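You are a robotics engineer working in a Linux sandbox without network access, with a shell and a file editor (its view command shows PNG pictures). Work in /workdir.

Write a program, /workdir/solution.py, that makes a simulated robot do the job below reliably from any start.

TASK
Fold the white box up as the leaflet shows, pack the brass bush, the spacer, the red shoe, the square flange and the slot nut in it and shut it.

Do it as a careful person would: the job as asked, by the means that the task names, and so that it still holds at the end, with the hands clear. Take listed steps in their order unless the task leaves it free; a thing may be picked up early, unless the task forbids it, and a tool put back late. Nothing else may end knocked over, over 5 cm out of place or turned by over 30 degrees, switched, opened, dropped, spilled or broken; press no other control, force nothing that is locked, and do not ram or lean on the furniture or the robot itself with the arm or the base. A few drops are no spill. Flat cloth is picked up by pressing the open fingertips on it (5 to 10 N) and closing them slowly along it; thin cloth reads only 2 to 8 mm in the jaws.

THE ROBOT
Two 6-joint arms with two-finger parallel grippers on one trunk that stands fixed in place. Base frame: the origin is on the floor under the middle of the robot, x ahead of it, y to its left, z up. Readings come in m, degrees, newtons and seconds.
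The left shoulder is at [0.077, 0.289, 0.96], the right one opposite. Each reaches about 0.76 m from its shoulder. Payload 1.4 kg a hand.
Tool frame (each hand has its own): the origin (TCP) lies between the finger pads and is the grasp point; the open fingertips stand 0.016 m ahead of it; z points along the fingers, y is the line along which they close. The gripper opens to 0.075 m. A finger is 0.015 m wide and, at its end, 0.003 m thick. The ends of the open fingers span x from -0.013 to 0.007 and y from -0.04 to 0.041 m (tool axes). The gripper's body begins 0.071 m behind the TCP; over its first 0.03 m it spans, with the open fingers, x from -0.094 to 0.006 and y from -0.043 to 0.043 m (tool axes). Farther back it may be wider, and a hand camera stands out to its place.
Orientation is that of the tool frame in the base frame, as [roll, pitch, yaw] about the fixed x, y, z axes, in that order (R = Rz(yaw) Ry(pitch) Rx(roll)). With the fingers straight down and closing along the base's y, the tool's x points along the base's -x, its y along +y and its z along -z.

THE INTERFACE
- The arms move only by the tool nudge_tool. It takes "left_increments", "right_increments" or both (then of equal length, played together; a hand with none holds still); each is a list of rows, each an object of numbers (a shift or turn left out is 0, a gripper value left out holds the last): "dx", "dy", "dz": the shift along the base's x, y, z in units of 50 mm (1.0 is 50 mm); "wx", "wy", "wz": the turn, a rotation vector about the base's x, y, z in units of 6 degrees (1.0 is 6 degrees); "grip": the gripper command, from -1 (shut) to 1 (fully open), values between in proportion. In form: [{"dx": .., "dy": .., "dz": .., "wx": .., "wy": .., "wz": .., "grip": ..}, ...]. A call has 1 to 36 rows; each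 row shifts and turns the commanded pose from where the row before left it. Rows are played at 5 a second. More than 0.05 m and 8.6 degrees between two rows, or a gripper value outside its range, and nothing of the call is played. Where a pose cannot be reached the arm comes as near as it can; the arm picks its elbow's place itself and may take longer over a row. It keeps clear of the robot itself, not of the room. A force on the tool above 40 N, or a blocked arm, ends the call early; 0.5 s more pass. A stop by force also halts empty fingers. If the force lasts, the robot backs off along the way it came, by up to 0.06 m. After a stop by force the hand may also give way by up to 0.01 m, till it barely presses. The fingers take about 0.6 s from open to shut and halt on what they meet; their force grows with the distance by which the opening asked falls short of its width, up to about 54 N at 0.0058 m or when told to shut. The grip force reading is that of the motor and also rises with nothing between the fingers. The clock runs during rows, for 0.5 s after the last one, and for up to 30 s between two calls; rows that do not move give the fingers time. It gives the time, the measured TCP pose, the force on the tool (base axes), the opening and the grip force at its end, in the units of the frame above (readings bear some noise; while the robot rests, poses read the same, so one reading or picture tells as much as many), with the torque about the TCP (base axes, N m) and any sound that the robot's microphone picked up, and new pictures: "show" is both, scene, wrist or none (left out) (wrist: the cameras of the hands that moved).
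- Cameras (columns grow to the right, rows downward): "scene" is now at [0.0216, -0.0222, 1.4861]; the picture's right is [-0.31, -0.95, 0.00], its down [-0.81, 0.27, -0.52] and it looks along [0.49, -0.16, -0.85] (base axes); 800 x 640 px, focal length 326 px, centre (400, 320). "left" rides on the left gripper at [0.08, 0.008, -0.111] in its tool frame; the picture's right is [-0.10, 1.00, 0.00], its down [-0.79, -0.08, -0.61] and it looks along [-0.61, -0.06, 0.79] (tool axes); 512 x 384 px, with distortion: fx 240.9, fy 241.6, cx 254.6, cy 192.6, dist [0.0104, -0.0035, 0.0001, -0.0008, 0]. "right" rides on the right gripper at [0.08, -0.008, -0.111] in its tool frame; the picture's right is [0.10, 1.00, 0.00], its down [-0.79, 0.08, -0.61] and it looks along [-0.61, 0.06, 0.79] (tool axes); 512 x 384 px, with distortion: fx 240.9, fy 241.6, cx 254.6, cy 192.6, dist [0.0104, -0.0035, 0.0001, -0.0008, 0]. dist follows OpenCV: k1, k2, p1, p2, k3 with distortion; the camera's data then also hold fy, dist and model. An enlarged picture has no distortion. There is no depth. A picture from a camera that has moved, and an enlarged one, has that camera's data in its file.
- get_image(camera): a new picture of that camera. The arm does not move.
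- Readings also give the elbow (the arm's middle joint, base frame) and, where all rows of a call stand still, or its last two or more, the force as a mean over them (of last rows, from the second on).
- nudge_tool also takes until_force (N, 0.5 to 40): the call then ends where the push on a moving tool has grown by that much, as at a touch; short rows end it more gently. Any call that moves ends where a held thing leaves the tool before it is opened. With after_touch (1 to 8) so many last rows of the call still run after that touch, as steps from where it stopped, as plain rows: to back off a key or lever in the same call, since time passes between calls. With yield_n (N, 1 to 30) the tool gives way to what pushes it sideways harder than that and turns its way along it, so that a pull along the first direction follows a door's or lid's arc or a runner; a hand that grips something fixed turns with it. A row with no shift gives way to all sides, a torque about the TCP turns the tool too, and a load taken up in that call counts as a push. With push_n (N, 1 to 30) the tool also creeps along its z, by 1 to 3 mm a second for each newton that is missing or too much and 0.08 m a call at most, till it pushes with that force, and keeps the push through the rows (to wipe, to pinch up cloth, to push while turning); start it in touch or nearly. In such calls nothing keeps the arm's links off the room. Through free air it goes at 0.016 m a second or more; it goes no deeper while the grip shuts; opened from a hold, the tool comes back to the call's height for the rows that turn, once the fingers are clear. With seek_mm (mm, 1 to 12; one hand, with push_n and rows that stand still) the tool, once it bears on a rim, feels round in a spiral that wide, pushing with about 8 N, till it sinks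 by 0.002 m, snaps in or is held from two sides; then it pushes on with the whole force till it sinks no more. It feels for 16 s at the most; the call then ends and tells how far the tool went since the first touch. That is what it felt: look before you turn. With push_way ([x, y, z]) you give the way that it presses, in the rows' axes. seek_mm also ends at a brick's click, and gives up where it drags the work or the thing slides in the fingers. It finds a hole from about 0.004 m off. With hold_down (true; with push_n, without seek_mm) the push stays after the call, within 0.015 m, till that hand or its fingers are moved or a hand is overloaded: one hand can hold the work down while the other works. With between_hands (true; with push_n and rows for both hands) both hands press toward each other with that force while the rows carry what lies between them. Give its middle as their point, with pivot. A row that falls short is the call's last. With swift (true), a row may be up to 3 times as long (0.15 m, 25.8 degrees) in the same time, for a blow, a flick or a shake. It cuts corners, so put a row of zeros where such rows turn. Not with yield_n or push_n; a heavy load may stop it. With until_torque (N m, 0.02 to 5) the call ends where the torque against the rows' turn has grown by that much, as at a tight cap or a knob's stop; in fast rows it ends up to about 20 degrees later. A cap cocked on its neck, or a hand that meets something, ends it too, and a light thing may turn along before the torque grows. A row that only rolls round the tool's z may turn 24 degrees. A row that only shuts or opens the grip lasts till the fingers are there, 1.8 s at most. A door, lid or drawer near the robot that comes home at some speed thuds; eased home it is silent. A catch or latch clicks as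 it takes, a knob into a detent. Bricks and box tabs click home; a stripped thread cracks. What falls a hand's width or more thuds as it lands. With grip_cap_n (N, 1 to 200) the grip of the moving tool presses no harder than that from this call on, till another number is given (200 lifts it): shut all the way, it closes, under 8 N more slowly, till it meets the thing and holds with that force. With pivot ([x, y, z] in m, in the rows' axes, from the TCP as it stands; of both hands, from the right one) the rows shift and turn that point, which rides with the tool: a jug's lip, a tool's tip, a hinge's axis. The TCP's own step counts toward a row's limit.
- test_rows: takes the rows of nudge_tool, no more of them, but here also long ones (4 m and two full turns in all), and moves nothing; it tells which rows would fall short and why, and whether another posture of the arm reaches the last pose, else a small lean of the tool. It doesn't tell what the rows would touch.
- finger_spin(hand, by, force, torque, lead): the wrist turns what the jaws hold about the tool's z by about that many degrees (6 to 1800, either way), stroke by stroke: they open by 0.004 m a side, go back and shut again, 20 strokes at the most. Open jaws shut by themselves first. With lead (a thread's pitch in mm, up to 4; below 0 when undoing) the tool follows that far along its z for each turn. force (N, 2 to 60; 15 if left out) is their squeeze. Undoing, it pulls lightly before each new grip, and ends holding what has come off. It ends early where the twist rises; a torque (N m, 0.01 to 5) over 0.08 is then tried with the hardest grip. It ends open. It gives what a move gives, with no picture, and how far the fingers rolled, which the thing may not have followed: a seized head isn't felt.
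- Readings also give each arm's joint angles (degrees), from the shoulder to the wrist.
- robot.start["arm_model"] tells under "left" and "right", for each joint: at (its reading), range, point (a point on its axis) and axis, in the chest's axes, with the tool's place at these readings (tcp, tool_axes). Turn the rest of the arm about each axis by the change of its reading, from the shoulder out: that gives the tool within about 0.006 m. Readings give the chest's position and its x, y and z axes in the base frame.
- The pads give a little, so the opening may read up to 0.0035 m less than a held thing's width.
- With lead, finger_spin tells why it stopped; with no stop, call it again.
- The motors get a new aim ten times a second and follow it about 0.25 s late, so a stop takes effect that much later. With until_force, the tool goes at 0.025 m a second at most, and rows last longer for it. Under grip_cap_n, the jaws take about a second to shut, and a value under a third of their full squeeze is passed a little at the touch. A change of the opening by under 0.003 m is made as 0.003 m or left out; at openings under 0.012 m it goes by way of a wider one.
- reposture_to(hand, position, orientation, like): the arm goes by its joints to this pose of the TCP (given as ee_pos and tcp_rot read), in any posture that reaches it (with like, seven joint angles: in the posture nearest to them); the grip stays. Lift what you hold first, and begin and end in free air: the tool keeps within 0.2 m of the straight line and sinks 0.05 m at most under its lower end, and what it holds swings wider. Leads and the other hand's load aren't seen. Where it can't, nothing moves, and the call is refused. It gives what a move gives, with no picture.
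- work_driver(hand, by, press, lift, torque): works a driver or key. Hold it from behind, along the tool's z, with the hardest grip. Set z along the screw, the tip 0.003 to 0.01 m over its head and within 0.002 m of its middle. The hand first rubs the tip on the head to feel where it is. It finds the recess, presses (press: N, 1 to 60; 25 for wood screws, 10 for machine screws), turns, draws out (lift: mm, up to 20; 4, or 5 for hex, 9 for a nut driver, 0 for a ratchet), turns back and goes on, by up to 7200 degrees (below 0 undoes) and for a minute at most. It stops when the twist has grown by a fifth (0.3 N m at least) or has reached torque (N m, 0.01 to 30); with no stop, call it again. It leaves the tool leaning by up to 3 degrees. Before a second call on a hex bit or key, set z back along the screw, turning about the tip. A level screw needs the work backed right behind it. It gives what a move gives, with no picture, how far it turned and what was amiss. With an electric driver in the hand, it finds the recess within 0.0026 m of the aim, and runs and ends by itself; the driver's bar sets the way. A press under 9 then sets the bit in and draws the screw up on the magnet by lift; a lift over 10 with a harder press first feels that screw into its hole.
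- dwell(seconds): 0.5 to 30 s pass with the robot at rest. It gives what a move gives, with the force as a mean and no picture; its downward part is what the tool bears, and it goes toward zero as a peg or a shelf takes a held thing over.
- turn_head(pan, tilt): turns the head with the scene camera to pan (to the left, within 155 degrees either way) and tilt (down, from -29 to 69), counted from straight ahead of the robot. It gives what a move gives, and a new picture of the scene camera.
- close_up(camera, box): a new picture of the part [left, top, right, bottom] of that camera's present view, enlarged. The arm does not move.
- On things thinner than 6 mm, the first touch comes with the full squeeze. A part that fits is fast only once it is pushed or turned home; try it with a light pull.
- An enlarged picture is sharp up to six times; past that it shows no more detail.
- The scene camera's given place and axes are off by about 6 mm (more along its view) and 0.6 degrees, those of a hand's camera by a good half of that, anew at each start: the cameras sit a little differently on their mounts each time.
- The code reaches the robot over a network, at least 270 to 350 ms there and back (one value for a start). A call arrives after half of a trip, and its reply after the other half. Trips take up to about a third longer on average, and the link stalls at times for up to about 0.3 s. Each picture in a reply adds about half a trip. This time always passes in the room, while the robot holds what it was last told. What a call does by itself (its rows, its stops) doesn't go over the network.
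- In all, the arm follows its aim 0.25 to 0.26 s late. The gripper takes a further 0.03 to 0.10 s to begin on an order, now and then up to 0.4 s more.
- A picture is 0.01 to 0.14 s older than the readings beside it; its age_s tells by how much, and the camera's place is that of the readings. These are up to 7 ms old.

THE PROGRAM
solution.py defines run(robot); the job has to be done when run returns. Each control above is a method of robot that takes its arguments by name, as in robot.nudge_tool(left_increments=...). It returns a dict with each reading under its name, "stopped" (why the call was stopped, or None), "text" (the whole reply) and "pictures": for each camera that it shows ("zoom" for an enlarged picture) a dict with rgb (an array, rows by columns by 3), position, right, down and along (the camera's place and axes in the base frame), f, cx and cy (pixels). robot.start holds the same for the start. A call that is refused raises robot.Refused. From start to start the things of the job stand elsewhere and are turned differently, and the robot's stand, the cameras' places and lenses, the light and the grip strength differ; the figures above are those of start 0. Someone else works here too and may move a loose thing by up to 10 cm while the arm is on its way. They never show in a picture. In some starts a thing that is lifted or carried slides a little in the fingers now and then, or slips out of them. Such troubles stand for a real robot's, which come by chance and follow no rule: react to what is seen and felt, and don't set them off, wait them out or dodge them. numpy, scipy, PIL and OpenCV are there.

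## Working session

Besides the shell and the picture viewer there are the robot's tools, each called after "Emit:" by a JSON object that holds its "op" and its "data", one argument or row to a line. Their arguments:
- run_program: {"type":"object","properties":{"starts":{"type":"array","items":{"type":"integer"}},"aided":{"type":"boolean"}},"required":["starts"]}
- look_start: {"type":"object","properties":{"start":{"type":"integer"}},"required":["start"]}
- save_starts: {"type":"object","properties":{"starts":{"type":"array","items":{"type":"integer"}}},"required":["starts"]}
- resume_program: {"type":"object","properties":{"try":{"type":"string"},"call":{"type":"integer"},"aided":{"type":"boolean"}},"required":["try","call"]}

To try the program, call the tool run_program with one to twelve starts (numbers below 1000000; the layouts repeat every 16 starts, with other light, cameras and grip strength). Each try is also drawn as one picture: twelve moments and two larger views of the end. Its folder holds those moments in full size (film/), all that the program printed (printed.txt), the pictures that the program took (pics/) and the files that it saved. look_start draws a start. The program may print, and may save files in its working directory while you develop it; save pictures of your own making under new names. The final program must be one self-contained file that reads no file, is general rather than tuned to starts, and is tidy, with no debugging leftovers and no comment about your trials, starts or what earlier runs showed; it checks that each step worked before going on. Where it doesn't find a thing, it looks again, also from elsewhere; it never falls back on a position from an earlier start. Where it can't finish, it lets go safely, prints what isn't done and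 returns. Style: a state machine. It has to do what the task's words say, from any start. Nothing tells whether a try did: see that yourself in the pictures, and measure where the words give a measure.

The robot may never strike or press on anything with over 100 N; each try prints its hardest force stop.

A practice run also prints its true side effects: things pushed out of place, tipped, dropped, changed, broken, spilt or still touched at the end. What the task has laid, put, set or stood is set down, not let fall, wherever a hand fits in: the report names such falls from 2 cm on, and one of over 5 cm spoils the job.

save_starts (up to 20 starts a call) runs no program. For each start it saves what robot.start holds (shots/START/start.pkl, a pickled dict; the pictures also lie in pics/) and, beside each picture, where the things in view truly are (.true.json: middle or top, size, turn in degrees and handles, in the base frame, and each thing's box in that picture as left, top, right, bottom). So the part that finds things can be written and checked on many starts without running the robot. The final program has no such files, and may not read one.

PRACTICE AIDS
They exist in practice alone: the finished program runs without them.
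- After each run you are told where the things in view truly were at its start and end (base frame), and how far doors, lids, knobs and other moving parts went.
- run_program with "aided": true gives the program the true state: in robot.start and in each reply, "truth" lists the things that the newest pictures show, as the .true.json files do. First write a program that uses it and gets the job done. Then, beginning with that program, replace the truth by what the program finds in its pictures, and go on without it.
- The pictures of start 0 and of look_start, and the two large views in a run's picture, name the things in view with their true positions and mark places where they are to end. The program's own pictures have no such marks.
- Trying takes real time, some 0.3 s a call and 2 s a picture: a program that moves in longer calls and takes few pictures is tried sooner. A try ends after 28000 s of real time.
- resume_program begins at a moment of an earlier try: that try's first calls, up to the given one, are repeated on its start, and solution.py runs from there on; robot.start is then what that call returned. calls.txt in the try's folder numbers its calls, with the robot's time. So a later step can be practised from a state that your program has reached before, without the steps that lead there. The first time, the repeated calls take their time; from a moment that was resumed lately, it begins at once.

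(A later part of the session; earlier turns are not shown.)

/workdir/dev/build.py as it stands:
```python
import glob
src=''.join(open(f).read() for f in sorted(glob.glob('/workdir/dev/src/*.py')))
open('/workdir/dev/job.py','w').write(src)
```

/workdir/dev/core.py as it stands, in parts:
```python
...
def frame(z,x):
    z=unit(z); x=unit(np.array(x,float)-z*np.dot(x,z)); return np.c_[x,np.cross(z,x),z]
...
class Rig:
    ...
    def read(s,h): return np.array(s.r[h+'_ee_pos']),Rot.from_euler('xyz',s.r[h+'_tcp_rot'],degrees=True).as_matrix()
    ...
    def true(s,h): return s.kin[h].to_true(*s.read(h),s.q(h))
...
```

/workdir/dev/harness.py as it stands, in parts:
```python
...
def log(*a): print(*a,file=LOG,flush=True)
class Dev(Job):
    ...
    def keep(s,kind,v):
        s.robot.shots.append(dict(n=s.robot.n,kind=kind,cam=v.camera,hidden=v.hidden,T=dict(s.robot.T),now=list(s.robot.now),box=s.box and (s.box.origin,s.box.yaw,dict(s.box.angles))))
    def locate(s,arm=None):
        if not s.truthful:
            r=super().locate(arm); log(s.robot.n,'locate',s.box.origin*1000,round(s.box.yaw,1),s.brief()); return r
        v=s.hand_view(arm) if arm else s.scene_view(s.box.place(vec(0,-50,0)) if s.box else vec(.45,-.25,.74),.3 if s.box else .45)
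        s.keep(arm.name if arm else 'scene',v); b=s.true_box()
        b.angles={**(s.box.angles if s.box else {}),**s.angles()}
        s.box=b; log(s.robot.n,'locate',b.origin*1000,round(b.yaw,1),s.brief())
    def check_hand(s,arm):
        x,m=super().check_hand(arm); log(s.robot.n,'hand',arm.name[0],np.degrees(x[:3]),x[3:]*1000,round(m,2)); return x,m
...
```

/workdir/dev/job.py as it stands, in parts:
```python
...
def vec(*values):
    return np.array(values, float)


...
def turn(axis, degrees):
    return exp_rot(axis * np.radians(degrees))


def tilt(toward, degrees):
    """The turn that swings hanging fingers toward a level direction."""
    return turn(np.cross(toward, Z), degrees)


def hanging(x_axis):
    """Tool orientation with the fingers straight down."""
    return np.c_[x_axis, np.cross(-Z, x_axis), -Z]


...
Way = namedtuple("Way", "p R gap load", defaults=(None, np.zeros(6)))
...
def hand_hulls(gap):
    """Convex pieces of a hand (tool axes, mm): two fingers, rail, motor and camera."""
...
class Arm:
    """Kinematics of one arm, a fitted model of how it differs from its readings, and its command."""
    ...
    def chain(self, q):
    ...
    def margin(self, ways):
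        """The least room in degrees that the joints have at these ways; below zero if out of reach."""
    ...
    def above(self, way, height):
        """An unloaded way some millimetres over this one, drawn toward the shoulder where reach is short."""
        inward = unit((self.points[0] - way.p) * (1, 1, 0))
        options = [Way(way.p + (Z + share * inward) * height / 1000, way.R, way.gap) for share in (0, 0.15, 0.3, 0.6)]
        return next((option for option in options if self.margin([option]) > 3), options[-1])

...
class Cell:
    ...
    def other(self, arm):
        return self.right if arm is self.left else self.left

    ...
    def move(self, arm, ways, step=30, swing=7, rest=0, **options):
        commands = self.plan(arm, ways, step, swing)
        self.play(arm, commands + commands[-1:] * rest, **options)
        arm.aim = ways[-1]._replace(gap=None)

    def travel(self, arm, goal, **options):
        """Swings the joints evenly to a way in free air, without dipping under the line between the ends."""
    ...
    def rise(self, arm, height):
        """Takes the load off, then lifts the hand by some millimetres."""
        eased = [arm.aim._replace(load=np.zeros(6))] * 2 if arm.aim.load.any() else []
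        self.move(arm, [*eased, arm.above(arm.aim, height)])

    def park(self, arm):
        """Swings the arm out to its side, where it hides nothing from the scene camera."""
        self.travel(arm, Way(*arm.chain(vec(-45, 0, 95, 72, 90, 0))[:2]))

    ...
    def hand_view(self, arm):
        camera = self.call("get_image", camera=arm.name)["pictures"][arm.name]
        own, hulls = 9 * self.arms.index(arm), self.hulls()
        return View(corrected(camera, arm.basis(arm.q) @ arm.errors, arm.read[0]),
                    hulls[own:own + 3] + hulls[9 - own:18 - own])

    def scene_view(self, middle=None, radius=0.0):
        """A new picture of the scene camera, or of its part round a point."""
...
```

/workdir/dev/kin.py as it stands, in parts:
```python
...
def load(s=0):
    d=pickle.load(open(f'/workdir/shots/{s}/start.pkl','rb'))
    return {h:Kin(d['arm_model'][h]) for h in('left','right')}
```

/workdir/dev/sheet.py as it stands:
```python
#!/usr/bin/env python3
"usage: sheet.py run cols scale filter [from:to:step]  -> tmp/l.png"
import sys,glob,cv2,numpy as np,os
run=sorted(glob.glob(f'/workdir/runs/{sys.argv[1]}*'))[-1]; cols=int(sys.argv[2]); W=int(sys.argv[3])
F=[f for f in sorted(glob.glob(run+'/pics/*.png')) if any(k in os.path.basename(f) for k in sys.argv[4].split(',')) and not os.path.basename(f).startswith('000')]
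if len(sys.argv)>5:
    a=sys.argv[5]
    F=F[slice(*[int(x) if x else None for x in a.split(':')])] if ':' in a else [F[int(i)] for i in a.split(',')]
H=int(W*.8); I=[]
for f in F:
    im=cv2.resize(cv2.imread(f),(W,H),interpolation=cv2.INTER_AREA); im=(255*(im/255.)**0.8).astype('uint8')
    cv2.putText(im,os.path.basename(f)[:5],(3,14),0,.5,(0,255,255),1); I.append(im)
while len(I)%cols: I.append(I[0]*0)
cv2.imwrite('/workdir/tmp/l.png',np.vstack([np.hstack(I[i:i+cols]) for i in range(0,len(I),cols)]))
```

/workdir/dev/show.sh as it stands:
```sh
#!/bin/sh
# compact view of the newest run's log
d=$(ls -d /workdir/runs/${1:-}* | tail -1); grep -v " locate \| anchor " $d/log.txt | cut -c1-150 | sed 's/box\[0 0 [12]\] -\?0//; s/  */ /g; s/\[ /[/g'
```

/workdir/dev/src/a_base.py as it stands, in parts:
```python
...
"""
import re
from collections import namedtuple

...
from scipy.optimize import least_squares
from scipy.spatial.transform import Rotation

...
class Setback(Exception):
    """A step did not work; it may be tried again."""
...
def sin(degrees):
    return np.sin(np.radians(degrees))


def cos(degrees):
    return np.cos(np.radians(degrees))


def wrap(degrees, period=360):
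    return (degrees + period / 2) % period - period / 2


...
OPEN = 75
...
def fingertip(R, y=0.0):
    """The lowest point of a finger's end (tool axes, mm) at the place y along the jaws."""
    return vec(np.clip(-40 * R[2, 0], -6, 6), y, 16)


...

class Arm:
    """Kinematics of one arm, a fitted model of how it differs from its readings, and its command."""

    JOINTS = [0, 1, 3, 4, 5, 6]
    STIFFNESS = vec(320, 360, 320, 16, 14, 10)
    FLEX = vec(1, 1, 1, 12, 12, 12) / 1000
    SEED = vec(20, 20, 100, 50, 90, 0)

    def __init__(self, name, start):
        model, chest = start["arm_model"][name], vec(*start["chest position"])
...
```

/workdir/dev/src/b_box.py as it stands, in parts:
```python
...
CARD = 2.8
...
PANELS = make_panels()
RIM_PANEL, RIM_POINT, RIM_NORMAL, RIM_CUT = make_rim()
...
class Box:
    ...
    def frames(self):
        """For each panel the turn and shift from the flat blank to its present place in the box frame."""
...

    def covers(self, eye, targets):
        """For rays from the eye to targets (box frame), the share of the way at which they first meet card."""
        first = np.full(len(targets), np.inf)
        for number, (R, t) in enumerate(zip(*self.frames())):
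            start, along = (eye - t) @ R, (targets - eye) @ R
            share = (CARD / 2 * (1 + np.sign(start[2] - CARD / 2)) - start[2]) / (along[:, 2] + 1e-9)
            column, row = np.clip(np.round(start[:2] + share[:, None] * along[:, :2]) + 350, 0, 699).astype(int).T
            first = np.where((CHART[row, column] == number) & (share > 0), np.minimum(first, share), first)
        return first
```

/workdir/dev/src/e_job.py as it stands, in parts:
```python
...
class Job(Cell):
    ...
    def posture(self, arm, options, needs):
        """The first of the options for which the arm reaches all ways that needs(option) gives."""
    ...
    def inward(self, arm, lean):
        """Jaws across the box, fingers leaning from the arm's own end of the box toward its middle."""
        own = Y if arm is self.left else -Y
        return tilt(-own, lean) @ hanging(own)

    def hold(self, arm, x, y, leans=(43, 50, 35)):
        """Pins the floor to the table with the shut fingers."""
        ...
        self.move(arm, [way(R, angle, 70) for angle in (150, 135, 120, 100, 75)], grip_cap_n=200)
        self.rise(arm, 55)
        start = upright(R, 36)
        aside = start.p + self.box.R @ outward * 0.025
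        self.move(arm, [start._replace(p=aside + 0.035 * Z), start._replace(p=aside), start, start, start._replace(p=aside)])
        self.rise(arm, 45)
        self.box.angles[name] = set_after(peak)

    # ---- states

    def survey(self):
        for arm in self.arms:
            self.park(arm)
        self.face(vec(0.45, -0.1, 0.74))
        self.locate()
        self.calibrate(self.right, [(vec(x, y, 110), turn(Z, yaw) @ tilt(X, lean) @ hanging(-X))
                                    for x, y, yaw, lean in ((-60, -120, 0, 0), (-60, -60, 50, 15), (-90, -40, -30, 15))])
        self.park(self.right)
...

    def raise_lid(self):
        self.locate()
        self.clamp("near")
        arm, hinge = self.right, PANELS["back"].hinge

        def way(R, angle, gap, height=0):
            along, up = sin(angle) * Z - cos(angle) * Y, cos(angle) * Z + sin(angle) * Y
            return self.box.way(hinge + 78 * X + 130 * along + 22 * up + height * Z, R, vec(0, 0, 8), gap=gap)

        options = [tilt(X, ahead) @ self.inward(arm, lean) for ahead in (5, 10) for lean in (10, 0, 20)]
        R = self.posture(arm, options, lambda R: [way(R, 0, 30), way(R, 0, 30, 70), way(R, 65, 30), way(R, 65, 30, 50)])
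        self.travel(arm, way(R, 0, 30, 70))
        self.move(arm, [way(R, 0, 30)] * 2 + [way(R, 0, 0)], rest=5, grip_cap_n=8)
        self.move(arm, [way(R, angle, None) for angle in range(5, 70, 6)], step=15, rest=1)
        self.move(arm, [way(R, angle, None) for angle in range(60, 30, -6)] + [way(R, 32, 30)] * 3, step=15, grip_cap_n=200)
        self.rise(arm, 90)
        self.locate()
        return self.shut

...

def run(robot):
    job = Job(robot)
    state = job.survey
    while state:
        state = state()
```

```bash
cd /workdir; python3 dev/sheet.py 065 3 500 zoom -6: ; tail -2 runs/065_start12/log.txt
```

```text
SETBACK the right arm cannot reach the box
end {'near': 91.1, 'top': 85.5, 'inner': 93.7, 'front': 89.4, 'far wing': 93.6, 'near back ear': 85.8, 'far front ear': 89.6, 'tuck': 99.1, 'lid': 5.1}
```

View /workdir/tmp/l.png

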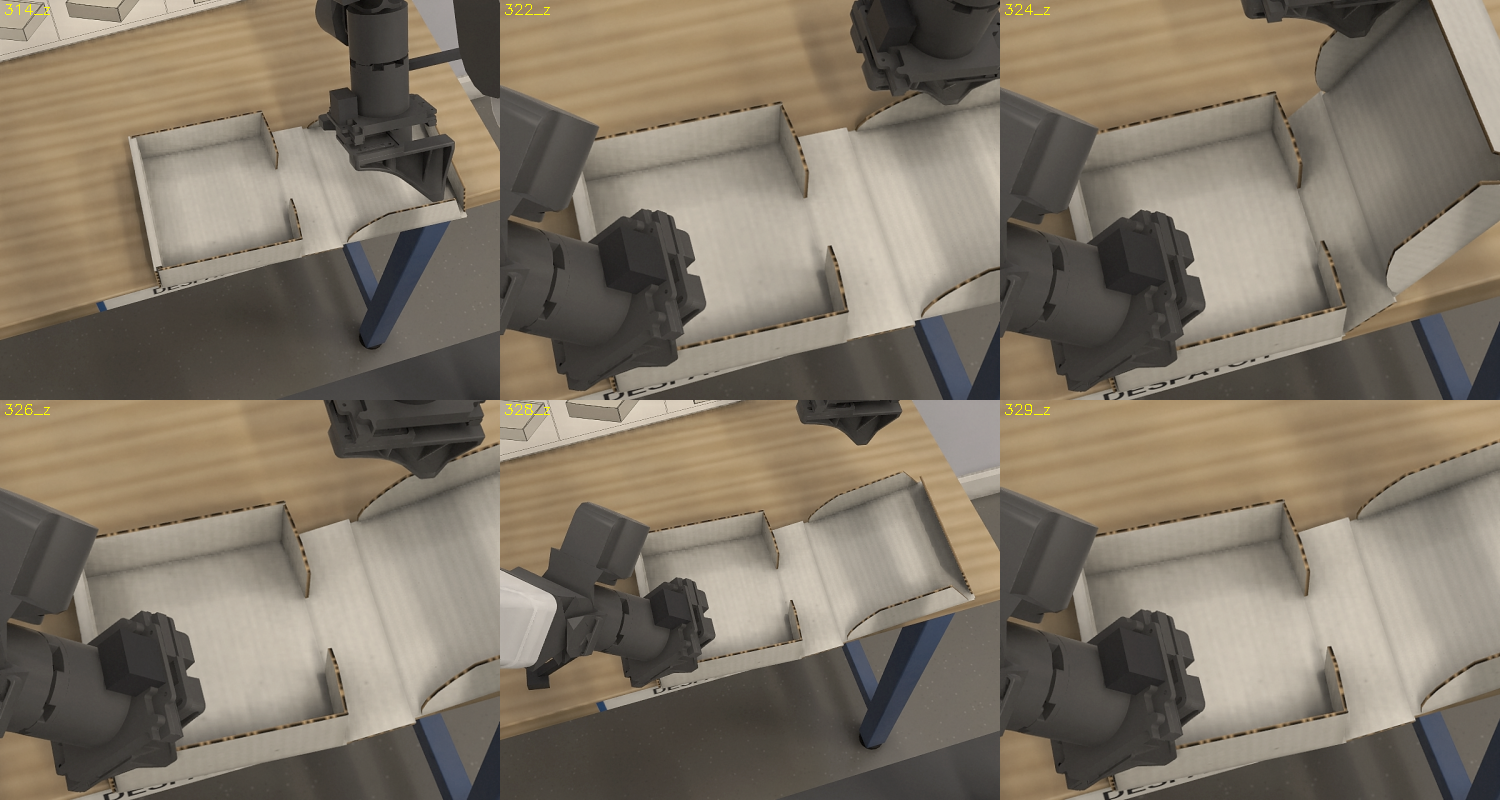

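```bash
cd /workdir; ls shots/0 shots/0/pics; python3 - <<'E'
import json,glob,numpy as np
for n in range(16):
    T={}
    for f in sorted(glob.glob(f'shots/{n}/pics/*.true.json')):
        d=json.load(open(f)); d=d if isinstance(d,list) else d.get('things',d)
        for t in d: T[t['name']]=t
    if n==0: print([ (k,v) for k,v in T.items() if 'shoe' in k or 'nut' in k or 'bush' in k][:4]); print(list(T))
    b=T['white box']; s=f"{n:2d} box {b['centre'][0]:.2f} {b['centre'][1]:.2f} {b['yaw']-180 if b['yaw']>0 else b['yaw']+180:4.0f} |"
    for k in('brass bush','spacer','red shoe','square flange','slot nut'):
        t=T.get(k); s+=f" {k.split()[-1][:4]} "+(f"{t['centre'][0]:.2f} {t['centre'][1]:5.2f}" if t else '    ?     ')
    print(s)
E
```

```text
shots/0:
pics
start.pkl

shots/0/pics:
000_left.json
000_left.png
000_left.true.json
000_right.json
000_right.png
000_right.true.json
000_scene.json
000_scene.png
000_scene.true.json
[('brass bush', {'name': 'brass bush', 'centre': [0.462, -0.057, 0.75], 'size': [0.038, 0.038, 0.02], 'yaw': -96.0, 'tilt': 0, 'foot_top_z': [0.74, 0.76], 'box': [351, 322, 365, 336]}), ('red shoe', {'name': 'red shoe', 'centre': [0.529, -0.047, 0.749], 'size': [0.052, 0.026, 0.018], 'yaw': -159.0, 'tilt': 0, 'foot_top_z': [0.74, 0.758], 'box': [338, 299, 358, 319]}), ('slot nut', {'name': 'slot nut', 'centre': [0.66, 0.035, 0.75], 'size': [0.032, 0.03, 0.02], 'yaw': -171.0, 'tilt': 0, 'foot_top_z': [0.74, 0.76], 'box': [303, 273, 317, 288]}), ('black collet nut', {'name': 'black collet nut', 'centre': [0.439, 0.259, 0.752], 'size': [0.042, 0.042, 0.023], 'yaw': 0.0, 'tilt': 0, 'foot_top_z': [0.74, 0.763], 'box': [223, 362, 244, 381]})]
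['white box', 'brass bush', 'white box inside', 'spacer', 'red shoe', 'square flange', 'slot nut', 'white box right side', 'white box right front ear', 'white box right back ear', 'black collet nut', 'white box front wall', 'white box wall top', 'white box back wall', 'white box inner wall', 'spring collet']
 0 box 0.47 -0.28  -11 | bush 0.46 -0.06 spac 0.47  0.15 shoe 0.53 -0.05 flan 0.46  0.04 nut 0.66  0.04
 1 box 0.42 -0.31  -12 | bush 0.59 -0.11 spac 0.61  0.08 shoe 0.46  0.11 flan 0.45 -0.06 nut 0.49  0.02
 2 box 0.48 -0.23  -17 | bush 0.42  0.00 spac 0.61  0.04 shoe 0.41  0.09 flan 0.50  0.06 nut 0.49  0.17
 3 box 0.42 -0.19  -13 | bush 0.39  0.07 spac 0.54  0.17 shoe 0.61  0.08 flan 0.48  0.08 nut 0.67  0.15
 4 box 0.40 -0.23  -11 | bush 0.29  0.01 spac 0.51  0.02 shoe 0.33  0.16 flan 0.42  0.10 nut 0.51  0.09
 5 box 0.48 -0.13    8 | bush 0.66  0.28 spac 0.41  0.16 shoe 0.47  0.13 flan 0.40  0.27 nut 0.57  0.16
 6 box 0.41 -0.20  -17 | bush 0.51  0.03 spac 0.57  0.12 shoe 0.52 -0.04 flan 0.47  0.12 nut 0.36 -0.01
 7 box 0.34 -0.15   14 | bush 0.44  0.23 spac 0.28  0.08 shoe 0.55  0.16 flan 0.33  0.23 nut 0.36  0.16
 8 box 0.51 -0.11    2 | bush 0.61  0.32 spac 0.71  0.12 shoe 0.41  0.29 flan 0.52  0.14 nut 0.51  0.21
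 9 box 0.52 -0.11  -25 | bush 0.67  0.28 spac 0.65  0.15 shoe 0.50  0.12 flan 0.41  0.15 nut 0.41  0.05
10 box 0.50 -0.25   31 | bush 0.39  0.10 spac 0.65  0.19 shoe 0.64  0.03 flan 0.40  0.03 nut 0.57  0.18
11 box 0.48 -0.33   16 | bush 0.44  0.15 spac 0.56  0.02 shoe 0.34 -0.13 flan 0.40 -0.06 nut 0.52 -0.04
12 box 0.48 -0.14  -15 | bush 0.67  0.30 spac 0.62  0.19 shoe 0.55  0.21 flan 0.46  0.21 nut 0.40  0.30
13 box 0.46 -0.19  -15 | bush 0.33  0.06 spac 0.64  0.07 shoe 0.47  0.10 flan 0.47  0.17 nut 0.41  0.03
14 box 0.45 -0.23  -13 | bush 0.56  0.07 spac 0.45  0.05 shoe 0.40  0.12 flan 0.35  0.04 nut 0.56  0.14
15 box 0.47 -0.23  -22 | bush 0.56  0.15 spac 0.60  0.04 shoe 0.28 -0.07 flan 0.47  0.00 nut 0.48  0.09
```

```bash
cd /workdir; cat > tmp/reach.py <<'E'
import sys; sys.path.insert(0,'/workdir/dev')
from harness import *
import json,glob
st=pickle.load(open('/workdir/shots/12/start.pkl','rb')); L=Arm('left',st); Rr=Arm('right',st)
print(L.range.T, Rr.range.T)
for p in [(.71,.12),(.67,.30),(.66,.035),(.59,-.11),(.64,.03),(.28,-.07),(.34,-.13),(.28,.08),(.33,.23),(.41,.29),(.44,-.15),(.48,-.2),(.40,-.2)]:
    print(p,end=' ')
    for lean in (10,21,32,43):
        ok=[]
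        for yaw in range(-135,136,15):
            R=turn(Z,yaw)@tilt(X,lean)@hanging(-X)
            w=Way(vec(*p,.755),R)
            if L.margin([w,L.above(w,80)])>4: ok.append(yaw)
        print(f'| {lean}:',(ok[0],ok[-1],len(ok)) if ok else None,end=' ')
    print()
E
python3 tmp/reach.py
```

```text
[[-148.  -88.    2.  -88.    2. -118.]
 [ 173.  118.  175.   88.  178.  118.]] [[-148.  -88.    2.  -88.    2. -118.]
 [ 173.  118.  175.   88.  178.  118.]]
(0.71, 0.12) | 10: None | 21: None | 32: None | 43: None 
(0.67, 0.3) | 10: None | 21: None | 32: (-30, 30, 5) | 43: (-45, 45, 7) 
(0.66, 0.035) | 10: None | 21: None | 32: None | 43: (-45, -15, 3) 
(0.59, -0.11) | 10: None | 21: None | 32: None | 43: None 
(0.64, 0.03) | 10: None | 21: None | 32: None | 43: (-60, 0, 5) 
(0.28, -0.07) | 10: (-135, 45, 13) | 21: (-135, 45, 13) | 32: (-135, 45, 13) | 43: (-135, 30, 12) 
(0.34, -0.13) | 10: (-135, 45, 13) | 21: (-135, 45, 13) | 32: (-135, 30, 12) | 43: (-135, 30, 12) 
(0.28, 0.08) | 10: (-135, 60, 14) | 21: (-135, 60, 14) | 32: (-135, 45, 13) | 43: (-135, 45, 13) 
(0.33, 0.23) | 10: (-120, 90, 15) | 21: (-120, 90, 15) | 32: (-105, 75, 13) | 43: (-105, 75, 13) 
(0.41, 0.29) | 10: (-105, 105, 15) | 21: (-105, 105, 15) | 32: (-90, 90, 13) | 43: (-90, 90, 13) 
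(0.44, -0.15) | 10: None | 21: None | 32: (-90, 0, 7) | 43: (-105, 0, 8) 
(0.48, -0.2) | 10: None | 21: None | 32: None | 43: (-75, -30, 4) 
(0.4, -0.2) | 10: None | 21: None | 32: (-90, -30, 5) | 43: (-105, 0, 8) 
```

```bash
cd /workdir; cat > tmp/reach.py <<'E'
import sys; sys.path.insert(0,'/workdir/dev')
from harness import *
np.set_printoptions(precision=3)
st=pickle.load(open('/workdir/shots/12/start.pkl','rb')); L=Arm('left',st); Rr=Arm('right',st)
p,R,pts,J=L.chain(vec(0,0,90,0,90,0)); print(pts,p,R,J[3:].T)
for q in ([0,0,20,0,90,0],[0,40,20,0,90,0],[0,40,2,0,90,0]): 
    p,R,pts,J=L.chain(vec(*q)); print(q,np.linalg.norm(pts[3]-pts[1]),pts[3],p,R[:,2])
# max radial reach at table height for each lean
for lean in (0,10,21,32,40,45,50,55):
    best=None
    for r in np.arange(.3,.8,.005):
        w=Way(vec(.077+r,.289,.755),tilt(X,lean)@hanging(-X))
        if L.margin([w])>0: best=r
    R=w.R; low=(np.vstack(hand_hulls(60))@R[2]); print(lean,best,'low hull',[round((h@R[2]).min()) for h in hand_hulls(60)])
for n in range(16):
    st=pickle.load(open(f'/workdir/shots/{n}/start.pkl','rb')); print(n,st['chest position'],Arm('left',st).points[0],end=';')
E
python3 tmp/reach.py
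```

```text
[[0.06  0.3   0.919]
 [0.08  0.3   0.96 ]
 [0.08  0.3   1.224]
 [0.325 0.3   1.284]
 [0.399 0.3   1.323]
 [0.434 0.3   1.284]] [0.565 0.3   1.24 ] [[ 0. -0.  1.]
 [-0.  1.  0.]
 [-1. -0.  0.]] [[ 0.  0. -1.]
 [-0.  1.  0.]
 [-0.  1. -0.]
 [-0.  1. -0.]
 [-0. -0.  1.]
 [-1.  0. -0.]]
[0, 0, 20, 0, 90, 0] 0.5155194935994233 [0.107 0.3   1.475] [0.231 0.3   1.686] [ 0.342 -0.     0.94 ]
[0, 40, 20, 0, 90, 0] 0.5155194935994233 [0.432 0.3   1.337] [0.662 0.3   1.419] [ 0.866 -0.     0.5  ]
[0, 40, 2, 0, 90, 0] 0.513557914693583 [0.369 0.3   1.384] [0.562 0.3   1.534] [ 0.669 -0.     0.743]
0 0.47000000000000014 low hull [-16, -16, 65, 92, 100]
10 0.5150000000000001 low hull [-17, -17, 63, 93, 82]
21 0.5600000000000003 low hull [-17, -17, 58, 91, 59]
32 0.6050000000000002 low hull [-17, -17, 51, 85, 34]
40 0.6350000000000002 low hull [-16, -16, 45, 79, 16]
45 0.6550000000000002 low hull [-16, -16, 40, 75, 4]
50 0.6700000000000004 low hull [-15, -15, 36, 70, -8]
55 0.6850000000000003 low hull [-15, -15, 31, 64, -20]
0 [0.0001, -0.0001, 0.96] [0.06  0.3   0.919];1 [-0.0002, 0.0001, 0.96] [0.06  0.3   0.919];2 [0.0001, 0.0001, 0.9601] [0.06  0.3   0.919];3 [0.0001, 0.0, 0.96] [0.06  0.3   0.919];4 [0.0, -0.0001, 0.96] [0.06  0.3   0.919];5 [0.0001, -0.0001, 0.96] [0.06  0.3   0.919];6 [0.0002, -0.0, 0.9601] [0.06  0.3   0.919];7 [-0.0, 0.0001, 0.9599] [0.06  0.3   0.919];8 [0.0, 0.0001, 0.96] [0.06  0.3   0.919];9 [0.0002, -0.0001, 0.9598] [0.06  0.3   0.919];10 [-0.0001, -0.0001, 0.96] [0.06  0.3   0.919];11 [-0.0001, -0.0, 0.96] [0.06  0.3   0.919];12 [0.0, 0.0, 0.96] [0.06  0.3   0.919];13 [0.0, -0.0, 0.9601] [0.06  0.3   0.919];14 [-0.0001, -0.0001, 0.96] [0.06  0.3   0.919];15 [0.0001, 0.0, 0.96] [0.06  0.3   0.919];
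```

```bash
cd /workdir; cat > tmp/crops.py <<'E'
import json,glob,cv2,numpy as np
rows={k:[] for k in('brass bush','spacer','red shoe','square flange','slot nut')}
for n in range(16):
    for cam in('left','right'):
        d=json.load(open(f'shots/{n}/pics/000_{cam}.true.json')); d=d if isinstance(d,list) else d.get('things',d)
        im=cv2.imread(f'shots/{n}/pics/000_{cam}.png')
        for t in d:
            if t['name'] in rows:
                l,tp,r,b=t['box']; c=((l+r)//2,(tp+b)//2); h=int(max(r-l,b-tp)*.75)
                if min(c[0]-h,c[1]-h)<0 or c[0]+h>512 or c[1]+h>384: continue
                rows[t['name']].append((h,cv2.resize(im[c[1]-h:c[1]+h,c[0]-h:c[0]+h],(180,180),interpolation=cv2.INTER_CUBIC)))
out=[]
for k,v in rows.items():
    v=[x[1] for x in sorted(v,key=lambda x:-x[0])][:7]
    while len(v)<7: v.append(v[0]*0)
    out.append(np.hstack(v))
cv2.imwrite('tmp/l.png',np.vstack(out))
E
python3 tmp/crops.py
```

```text
Traceback (most recent call last):
  File "/workdir/tmp/crops.py", line 9, in <module>
    l,tp,r,b=t['box']; c=((l+r)//2,(tp+b)//2); h=int(max(r-l,b-tp)*.75)
             ~^^^^^^^
KeyError: 'box'
```

View /workdir/tmp/l.png

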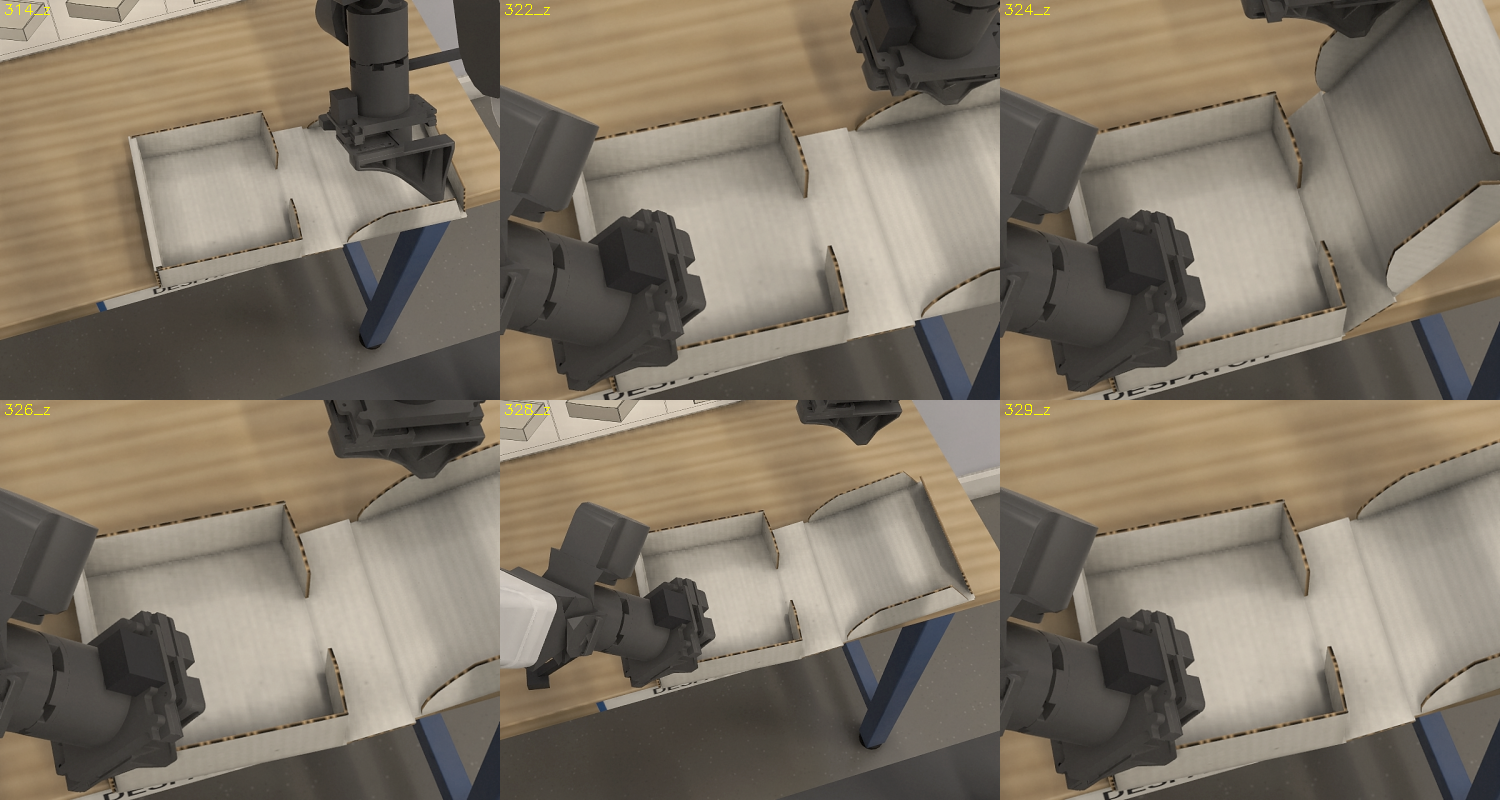

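```bash
cd /workdir; sed -i "s/if t\['name'\] in rows:/if t['name'] in rows and 'box' in t:/" tmp/crops.py && python3 tmp/crops.py
```

```text
(no output)
```

View /workdir/tmp/l.png

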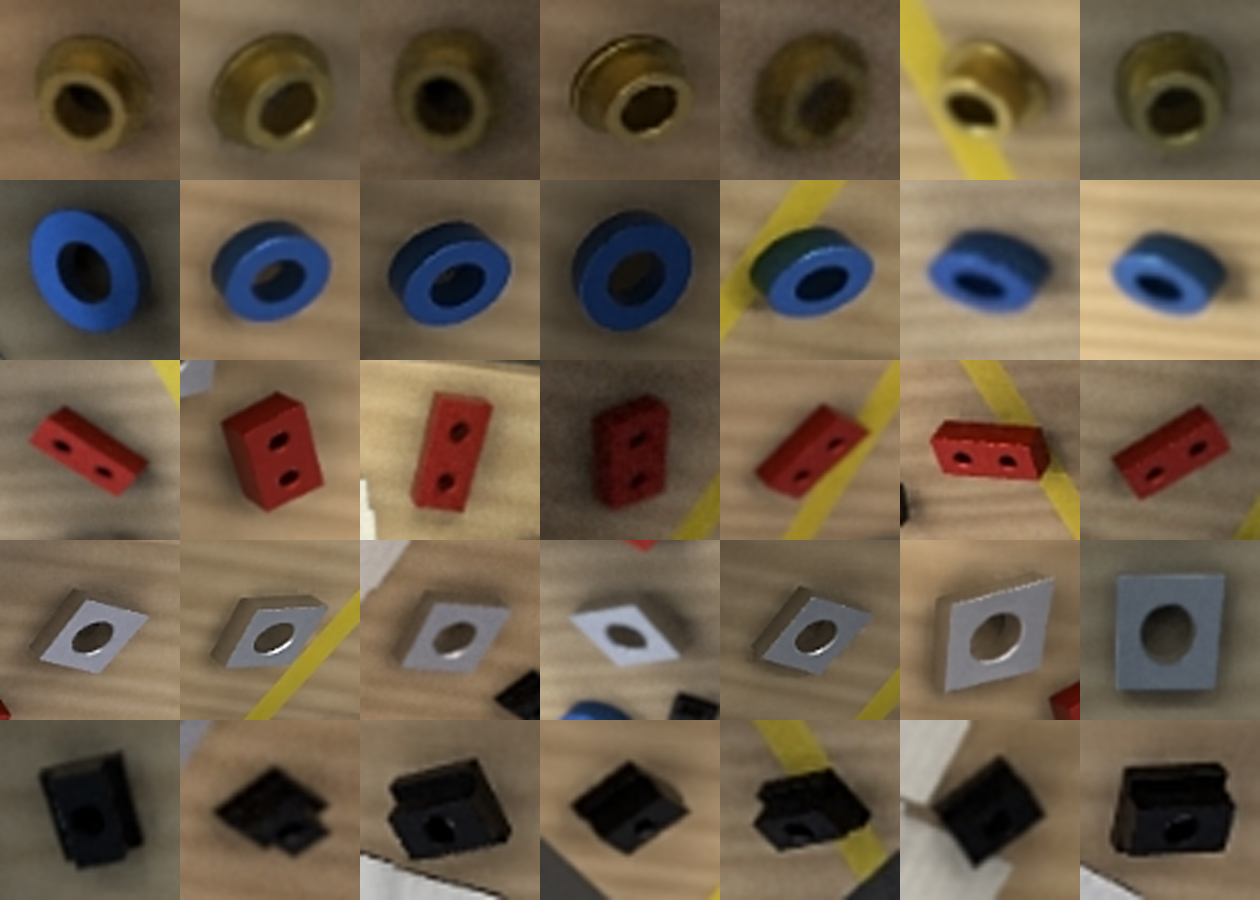

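```bash
cd /workdir; python3 - <<'E'
import re
p='dev/src/a_base.py'; s=open(p).read()
s=s.replace("from scipy.spatial.transform","from scipy.spatial import ConvexHull\nfrom scipy.spatial.transform")
s=s.replace('''class Arm:
''','''def clearance(way, points):
    """About how many millimetres the hand stays away from points."""
    local = np.c_[1000 * (points - way.p) @ way.R, np.ones(len(points))]
    return min((local @ ConvexHull(hull).equations.T).max(1).min() for hull in hand_hulls(way.gap))


class Arm:
''')
open(p,'w').write(s)

p='dev/src/b_box.py'; s=open(p).read()
s=s.replace('''    def covers(self''','''    def edges(self):
        """The rim points in the box frame."""
        R, t = (part[RIM_PANEL] for part in self.frames())
        return np.einsum("nij,nj->ni", R, RIM_POINT) + t

    def covers(self''')
s+='''

# ------------------------------------------------------------------------------------------- parts

# Sizes in mm, whether it is round, and its place in the box.
Part = namedtuple("Part", "length width height round slot")
PARTS = {"spacer": Part(42, 42, 17, True, (44, -31)),
         "square flange": Part(46, 46, 16, False, (40, 29)),
         "slot nut": Part(32, 30, 20, False, (-1, -35)),
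         "brass bush": Part(38, 38, 20, True, (-44, -31)),
         "red shoe": Part(52, 26, 18, False, (-38, 31))}

# The middle of a part's foot and the heading of its length.
Spot = namedtuple("Spot", "p yaw")


def crown(name, spot):
    """Points round the top of a part."""
    part, angles = PARTS[name], np.arange(0, 360, 15)
    ring = np.c_[cos(angles), sin(angles)]
    if not part.round:
        ring /= np.abs(ring).max(1, keepdims=True)
    return spot.p + np.c_[ring * (part.length / 2, part.width / 2), np.full(len(ring), part.height)] @ turn(Z, spot.yaw).T / 1000


def grip(place, heading, lean, gap):
    """The way at which the fingers stand on both sides of a part's foot."""
    R = turn(Z, heading) @ tilt(X, lean) @ hanging(-X)
    middle = R @ vec(0, 0, 8)
    return Way(place + vec(-middle[0], -middle[1], 4 - R[2] @ fingertip(R)) / 1000, R, gap)
'''
open(p,'w').write(s)

p='dev/src/e_job.py'; s=open(p).read()
s=s.replace('''    # ---- states
''','''    # ---- parts

    def route(self, name, targets):
        """An arm and a grip that can take a part from where it is to the first possible of the targets.

        A target is a place and the headings that the hand may have there.
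        """
        part, spot = PARTS[name], self.parts[name]
        edges = self.box.edges()
        others = np.vstack([self.box.place(edges[edges[:, 2] > 8]),
                            *(crown(other, at) for other, at in self.parts.items() if other != name)])

        def best(arm, place, headings, lean, gap, room):
            ways = {heading: grip(place, heading, lean, min(gap, OPEN)) for heading in headings}
            scores = {heading: min(clearance(way, others) - room, 8) for heading, way in ways.items()}
            scores = {heading: min(score, arm.margin([ways[heading], arm.above(ways[heading], 70)]) - 3)
                      for heading, score in scores.items() if score > 0}
            return max((heading for heading in scores if scores[heading] > 0), key=scores.get, default=None)

        @functools.cache
        def taking(arm, lean, across):
            ray = spot.p - arm.points[0]
            radial = np.degrees(np.arctan2(ray[1], ray[0]))
            headings = radial + vec(0, 25, -25, 50, -50, 75, -75) if part.round else (
                radial + wrap(spot.yaw + across - radial, 180) + vec(0, 180, -180))
            return best(arm, spot.p, headings, lean, part[1 - across // 90] + 22, 2)

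        for (place, headings), lean, across, arm in itertools.product(
                targets, (21, 28, 35, 41, 47), (0,) if part.round else (0, 90), self.arms):
            heading = taking(arm, lean, across)
            if heading is not None:
                final = best(arm, place, headings, lean, part[1 - across // 90] + 8, -1)
                if final is not None:
                    return arm, lean, across, heading, place, final
        return None

    def transfer(self, name, targets):
        """Moves a part to one of the targets; false if none can be reached."""
        route = self.route(name, targets)
        if not route:
            return False
        arm, lean, across, heading, place, final = route
        part, before = PARTS[name], self.parts[name]
        span = part[1 - across // 90]
        self.park(self.other(arm))
        self.travel(arm, arm.above(grip(before.p, heading, lean, min(span + 22, OPEN)), 70), rest=2)
        spot = self.find_part(name, arm)
        if np.linalg.norm(spot.p - before.p) > 0.02 or not part.round and abs(wrap(spot.yaw - before.yaw, 90)) > 15:
            raise Setback(f"the {name} is no longer where it was")
        heading += 0 if part.round else wrap(spot.yaw - before.yaw, 90)
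        taking = grip(spot.p, heading, lean, min(span + 22, OPEN))
        self.move(arm, [arm.above(taking, 25), taking], step=15, rest=2)
        self.move(arm, [taking._replace(gap=0)], rest=4, grip_cap_n=200)
        held = arm.gap
        if not 12 < held < span + 4:
            raise Setback(f"the {name} is not in the jaws")
        laying = grip(place, final, lean, None)
        self.move(arm, [arm.above(taking._replace(gap=None), 66)], carrying=True)
        self.travel(arm, arm.above(laying, 66), carrying=True)
        self.move(arm, [arm.above(laying, 30), arm.above(laying, -1)], step=15, rest=2, carrying=True)
        if arm.gap < 12:
            raise Setback(f"the {name} has slipped out")
        self.move(arm, [arm.aim._replace(gap=held + 10)], rest=3)
        self.rise(arm, 70)
        self.parts[name] = Spot(place, final - across)
        return True

    def free(self, name, places, room):
        """Those of the places that no other part stands near."""
        return [place for place in places if all(
            np.linalg.norm((place - at.p)[:2]) > room for other, at in self.parts.items() if other != name)]

    def packed(self, name):
        return np.all(np.abs(self.box.local(crown(name, self.parts[name])) - (0, -7, 20)) < (75, 70, 25))

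    # ---- states
''')
a=s.index('    def raise_lid(self):'); b=s.index('def run(robot)')
s=s[:a]+'''    def pack(self):
        self.locate()
        self.find_parts()
        name = next((name for name in PARTS if not self.packed(name)), None)
        if name is None:
            return self.raise_lid
        slot = self.box.place(vec(*PARTS[name].slot, CARD))
        headings = self.box.yaw + (vec(0, 12, -12) if PARTS[name].round else vec(0))
        if not self.transfer(name, [(slot, headings)]):
            nearer = self.free(name, [self.box.place(vec(x, y, 0)) for y in (160, 200) for x in (-20, 30, -50)], 0.06)
            if not self.transfer(name, [(place, (20, 0, -20, -40)) for place in nearer]):
                raise Setback(f"no hand can take the {name}")
        return self.pack

    def raise_lid(self):
        self.park(self.right)
        self.locate()
        self.hold(self.left, 0, 17, (43, 38))
        arm, hinge = self.right, PANELS["back"].hinge

        def way(R, angle, gap, height=0):
            along, up = sin(angle) * Z - cos(angle) * Y, cos(angle) * Z + sin(angle) * Y
            return self.box.way(hinge + 79 * X + 150 * along + 22 * up + height * Z, R, vec(0, 0, 8), gap=gap)

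        options = [tilt(X, ahead) @ self.inward(arm, lean) for ahead in (5, 10) for lean in (10, 0, 20)]
        R = self.posture(arm, options, lambda R: [way(R, 0, 30), way(R, 0, 30, 70), way(R, 65, 30), way(R, 65, 30, 50)])
        first = self.box.angles["back"]
        self.travel(arm, way(R, first, 30, 70))
        self.move(arm, [way(R, first, 30)] * 2 + [way(R, first, 0)], rest=5, grip_cap_n=8)
        self.move(arm, [way(R, angle, None) for angle in np.arange(first + 5, 70, 6)], step=15, rest=1)
        self.move(arm, [way(R, angle, None) for angle in range(60, 30, -6)] + [way(R, 32, 30)] * 3, step=15, grip_cap_n=200)
        self.rise(arm, 90)
        self.park(arm)
        self.locate()
        return self.shut

    def shut(self):
        arm, rest = self.right, self.box.angles["back"]

        def way(R, back, lid, away=0, reach=125, push=0):
            along, behind = turn(-X, back + lid) @ -Y, turn(-X, back + lid) @ -Z
            root = PANELS["back"].hinge + 49.4 * (sin(back) * Z - cos(back) * Y)
            if back + lid < 90:
                point = root + 153 * along - 22 * Z - (3 + away) * Y
            else:
                point = root + reach * along + (3 + away) * behind
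            return self.box.way(point, R, fingertip(R, np.sign(R[:, 1] @ -Y) * OPEN / 2 * (back + lid < 90)), -push * behind, OPEN)

        options = [tilt(Y, lean) @ tilt(X, ahead) @ hanging(-X) for lean in (15, 25, 5) for ahead in (10, 0, 20)]
        R = self.posture(arm, options, lambda R: [way(R, rest, 0, 25), way(R, 89, 0), way(R, 90, 90)])
        return None


'''+s[b:]
open(p,'w').write(s)
p='dev/src/a_base.py'; s=open(p).read()
s=s.replace("import re\n","import functools\nimport itertools\nimport re\n"); open(p,'w').write(s)

p='dev/harness.py'; s=open(p).read()
s=s.replace("    def check_hand(s,arm):","""    def true_part(s,name):
        t=s.robot.T[name]; return Spot(vec(*t['centre'][:2],t['foot_top_z'][0]),t['yaw'])
    def find_parts(s):
        v=s.scene_view(); s.keep('parts',v); s.parts={n:s.true_part(n) for n in PARTS}; log('parts',{n:tuple(s.box.local(p.p).round().astype(int).tolist()) for n,p in s.parts.items()})
    def find_part(s,name,arm):
        v=s.hand_view(arm); s.keep(name,v); s.parts[name]=s.true_part(name); return s.parts[name]
    def route(s,name,targets):
        t=time.time(); r=super().route(name,targets); log('route',name,r and (r[0].name,r[1],r[2],round(r[3]),round(r[5])),round(time.time()-t,1)); return r
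    def check_hand(s,arm):""")
open(p,'w').write(s)
E
cat > solution.py <<'E'
import sys; sys.path.insert(0,'/workdir/dev')
import harness
def run(robot): harness.run(robot,resume=('065_start12',260),state='pack',focus=(0,-20,20),most=14,stop='shut',film=('raise_lid',))
E
python3 -c "
import sys; sys.path.insert(0,'dev'); import harness"
```

```text
(no output)
```

Emit:
{"op": "resume_program", "data": {
  "try": "065_start12",
  "call": 260,
  "aided": true
}}

```text
start 12: the program ran to its end; ended at 741 s after 78 calls; force stops 0; side effects: sample box is still touched; picture: runs/066_start12/film.png
truly, at the start (base frame, m): white box middle [0.477, -0.137, 0.741], turned 165.0 degrees; brass bush middle [0.665, 0.299, 0.75], turned 50.0 degrees; white box inside top [0.476, -0.139, 0.743], turned 165.0 degrees; spacer middle [0.622, 0.19, 0.748], turned -124.0 degrees; red shoe middle [0.548, 0.212, 0.749], turned 56.0 degrees; square flange middle [0.462, 0.211, 0.748], turned -67.0 degrees; slot nut middle [0.403, 0.3, 0.75], turned 87.0 degrees; white box right side middle [0.369, -0.108, 0.741], turned to -0.0 degrees (shut 90.0, open 0.0); white box right front ear middle [0.397, -0.004, 0.741], turned to -0.0 degrees (shut 90.0, open 0.0); white box right back ear middle [0.342, -0.21, 0.741], turned to 0.0 degrees (shut 90.0, open 0.0); white box front wall middle [0.504, -0.034, 0.741], turned to -0.0 degrees (shut 90.0, open 0.0); white box back wall middle [0.449, -0.24, 0.741], turned to -0.0 degrees (shut 90.0, open 0.0); white box wall top middle [0.512, -0.007, 0.741], turned to -0.0 degrees (shut 90.0, open 0.0); white box inner wall middle [0.519, 0.019, 0.741], turned to -0.0 degrees (shut 90.0, open 0.0); white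 box right lid wing middle [0.325, -0.314, 0.741], turned to 0.0 degrees (shut 90.0, open 0.0); black collet nut middle [0.439, 0.459, 0.752], turned 0.0 degrees
truly, at the end (base frame, m): white box middle [0.424, -0.112, 0.741], turned 176.0 degrees; brass bush middle [0.382, -0.139, 0.753], turned 38.0 degrees; white box inside top [0.424, -0.113, 0.743], turned 176.0 degrees; spacer middle [0.466, -0.143, 0.751], turned -117.0 degrees; red shoe middle [0.385, -0.076, 0.752], turned -3.0 degrees; square flange middle [0.465, -0.083, 0.751], turned -4.0 degrees; slot nut middle [0.417, -0.144, 0.753], turned -4.0 degrees; white box inner wall middle [0.429, -0.037, 0.767], turned to 93.6 degrees (shut 90.0, open 0.0); white box front wall middle [0.43, -0.03, 0.766], turned to 89.4 degrees (shut 90.0, open 0.0); white box wall top middle [0.43, -0.033, 0.791], turned to 85.6 degrees (shut 90.0, open 0.0); white box right front ear middle [0.372, -0.029, 0.767], turned to 89.6 degrees (shut 90.0, open 0.0); white box right side middle [0.337, -0.105, 0.766], turned to 89.0 degrees (shut 90.0, open 0.0); white box left side middle [0.511, -0.118, 0.766], turned to 89.0 degrees (shut 90.0, open 0.0); white box right back ear middle [0.359, -0.187, 0.766], turned to 85.8 degrees (shut 90.0, open 0.0); white box left back ear middle [0.477, -0.197, 0.766], turned to 85.1 degrees (shut 90.0, open 0.0); white box back wall middle [0.416, -0.216, 0.75], turned to 21.3 degrees (shut 90.0, open 0.0)
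truly, parts that move: white box right side turns from 90 (shut) to 0 (open) degrees: -0 at the start, -0 to 89 on the way, 89 at the end; white box right front ear turns from 90 (shut) to 0 (open) degrees: -0 at the start, -0 to 89.6 on the way, 89.6 at the end; white box right back ear turns from 90 (shut) to 0 (open) degrees: 0 at the start, 0 to 85.8 on the way, 85.8 at the end; white box front wall turns from 90 (shut) to 0 (open) degrees: -0 at the start, -0 to 89.4 on the way, 89.4 at the end; white box back wall turns from 90 (shut) to 0 (open) degrees: -0 at the start, -0.1 to 21.3 on the way, 21.3 at the end; white box wall top turns from 90 (shut) to 0 (open) degrees: -0 at the start, -0 to 85.6 on the way, 85.6 at the end; white box inner wall turns from 90 (shut) to 0 (open) degrees: -0 at the start, -0 to 93.7 on the way, 93.6 at the end; white box right lid wing turns from 90 (shut) to 0 (open) degrees: 0 at the start, 0 to 172 on the way, 97.5 at the end
```

```bash
cd /workdir; dev/show.sh
```

```text
== pack 260 571.2
parts {'spacer': (180, 312, 0), 'square flange': (19, 324, 0), 'slot nut': (-45, 409, 0), 'brass bush': (217, 423, 0), 'red shoe': (105, 329, 0)}
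route spacer ('left', 35, 0, -11, -3) 4.0
267 transfer:935 l [173 280 4] [182 343 4] g64.0 F [1 0 -1] 
268 transfer:936 l [176 291 5] [182 332 5] g40.8 F [0 0 -1] 
269 transfer:941 l [175 292 65] [181 332 65] g40.8 F [-2 0 4] 
271 transfer:943 l [42 -53 9] [43 -12 9] g40.8 F [2 0 -3] 
272 transfer:946 l [42 -57 8] [43 -7 8] g50.8 F [2 0 -3] 
== pack 273 603.9
parts {'spacer': (44, -29, 3), 'square flange': (19, 324, 0), 'slot nut': (-45, 409, 0), 'brass bush': (217, 423, 0), 'red shoe': (105, 329, 0)}
route square flange ('left', 21, 0, -67, -3) 0.1
279 transfer:935 l [-12 311 6] [48 341 6] g67.6 F [0 -1 -3] 
280 transfer:936 l [-2 315 6] [38 335 6] g44.8 F [0 0 -3] 
281 transfer:941 l [36 335 66] [-4 315 67] g44.8 F [0 0 4] 
283 transfer:943 l [35 51 10] [34 6 11] g44.8 F [1 0 -3] 
284 transfer:946 l [36 0 9] [36 55 9] g55.2 F [1 0 -4] 
== pack 285 627.5
parts {'spacer': (44, -29, 3), 'square flange': (39, 32, 3), 'slot nut': (-45, 409, 0), 'brass bush': (217, 423, 0), 'red shoe': (105, 329, 0)}
route slot nut ('left', 28, 0, 87, -3) 1.2
291 transfer:935 l [-18 406 5] [-70 406 5] g52.0 F [0 1 -3] 
292 transfer:936 l [-29 406 5] [-58 406 5] g28.8 F [0 1 -3] 
293 transfer:941 l [-33 405 67] [-62 405 67] g28.8 F [0 0 6] 
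295 transfer:943 l [-4 -50 9] [-4 -21 9] g28.8 F [1 -1 -4] 
296 transfer:946 l [-4 -55 5] [-4 -15 6] g39.2 F [1 -1 -3] 
== pack 297 652.2
parts {'spacer': (44, -29, 3), 'square flange': (39, 32, 3), 'slot nut': (-6, -32, 3), 'brass bush': (217, 423, 0), 'red shoe': (105, 329, 0)}
route brass bush ('left', 35, 0, 0, -3) 4.0
303 transfer:935 l [218 393 7] [214 453 7] g60.0 F [2 0 -3] 
304 transfer:936 l [219 409 7] [218 436 7] g26.8 F [1 0 -3] 
305 transfer:941 l [213 410 64] [212 436 64] g26.8 F [-1 0 3] 
307 transfer:943 l [-47 -46 8] [-47 -19 8] g26.8 F [2 0 -4] 
308 transfer:946 l [-46 -53 7] [-46 -16 8] g36.8 F [3 0 -5] 
== pack 309 679.8
parts {'spacer': (44, -29, 3), 'square flange': (39, 32, 3), 'slot nut': (-5, -32, 3), 'brass bush': (-40, -29, 3), 'red shoe': (105, 329, 0)}
route red shoe ('left', 21, 0, 56, -3) 0.1
315 transfer:935 l [123 314 6] [82 339 6] g48.0 F [0 0 -1] 
316 transfer:936 l [114 319 6] [92 332 6] g25.6 F [0 0 -2] 
317 transfer:941 l [114 318 66] [92 331 67] g25.6 F [0 0 1] 
319 transfer:943 l [-41 18 9] [-42 43 9] g25.6 F [1 0 -4] 
320 transfer:946 l [-41 13 8] [-41 48 8] g35.6 F [1 0 -3] 
== pack 321 701.9
parts {'spacer': (44, -29, 3), 'square flange': (39, 32, 3), 'slot nut': (-5, -32, 3), 'brass bush': (-40, -29, 3), 'red shoe': (-41, 34, 3)}
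== raise_lid 323 701.9
327 hold:688 l [0 16 4] g0.0 F [0 0 -20] top=86 
329 raise_lid:1142 r [82 -236 15] g2.8 F [0 0 0] fW=95 
331 raise_lid:1143 r [79 -137 134] g3.6 F [-1 3 4] fW=94 lid=-8 tuck=97 
333 raise_lid:1144 r [65 -200 92] [95 -200 94] g30.4 F [1 -1 -4] fW=95 lid=7 tuck=96 
== shut 337 739.8
end {'inner': 93.6, 'front': 89.4, 'top': 85.6, 'near front ear': 89.6, 'near': 89.0, 'far': 89.0, 'near back ear': 85.8, 'far back ear': 85.1, 'back'
```

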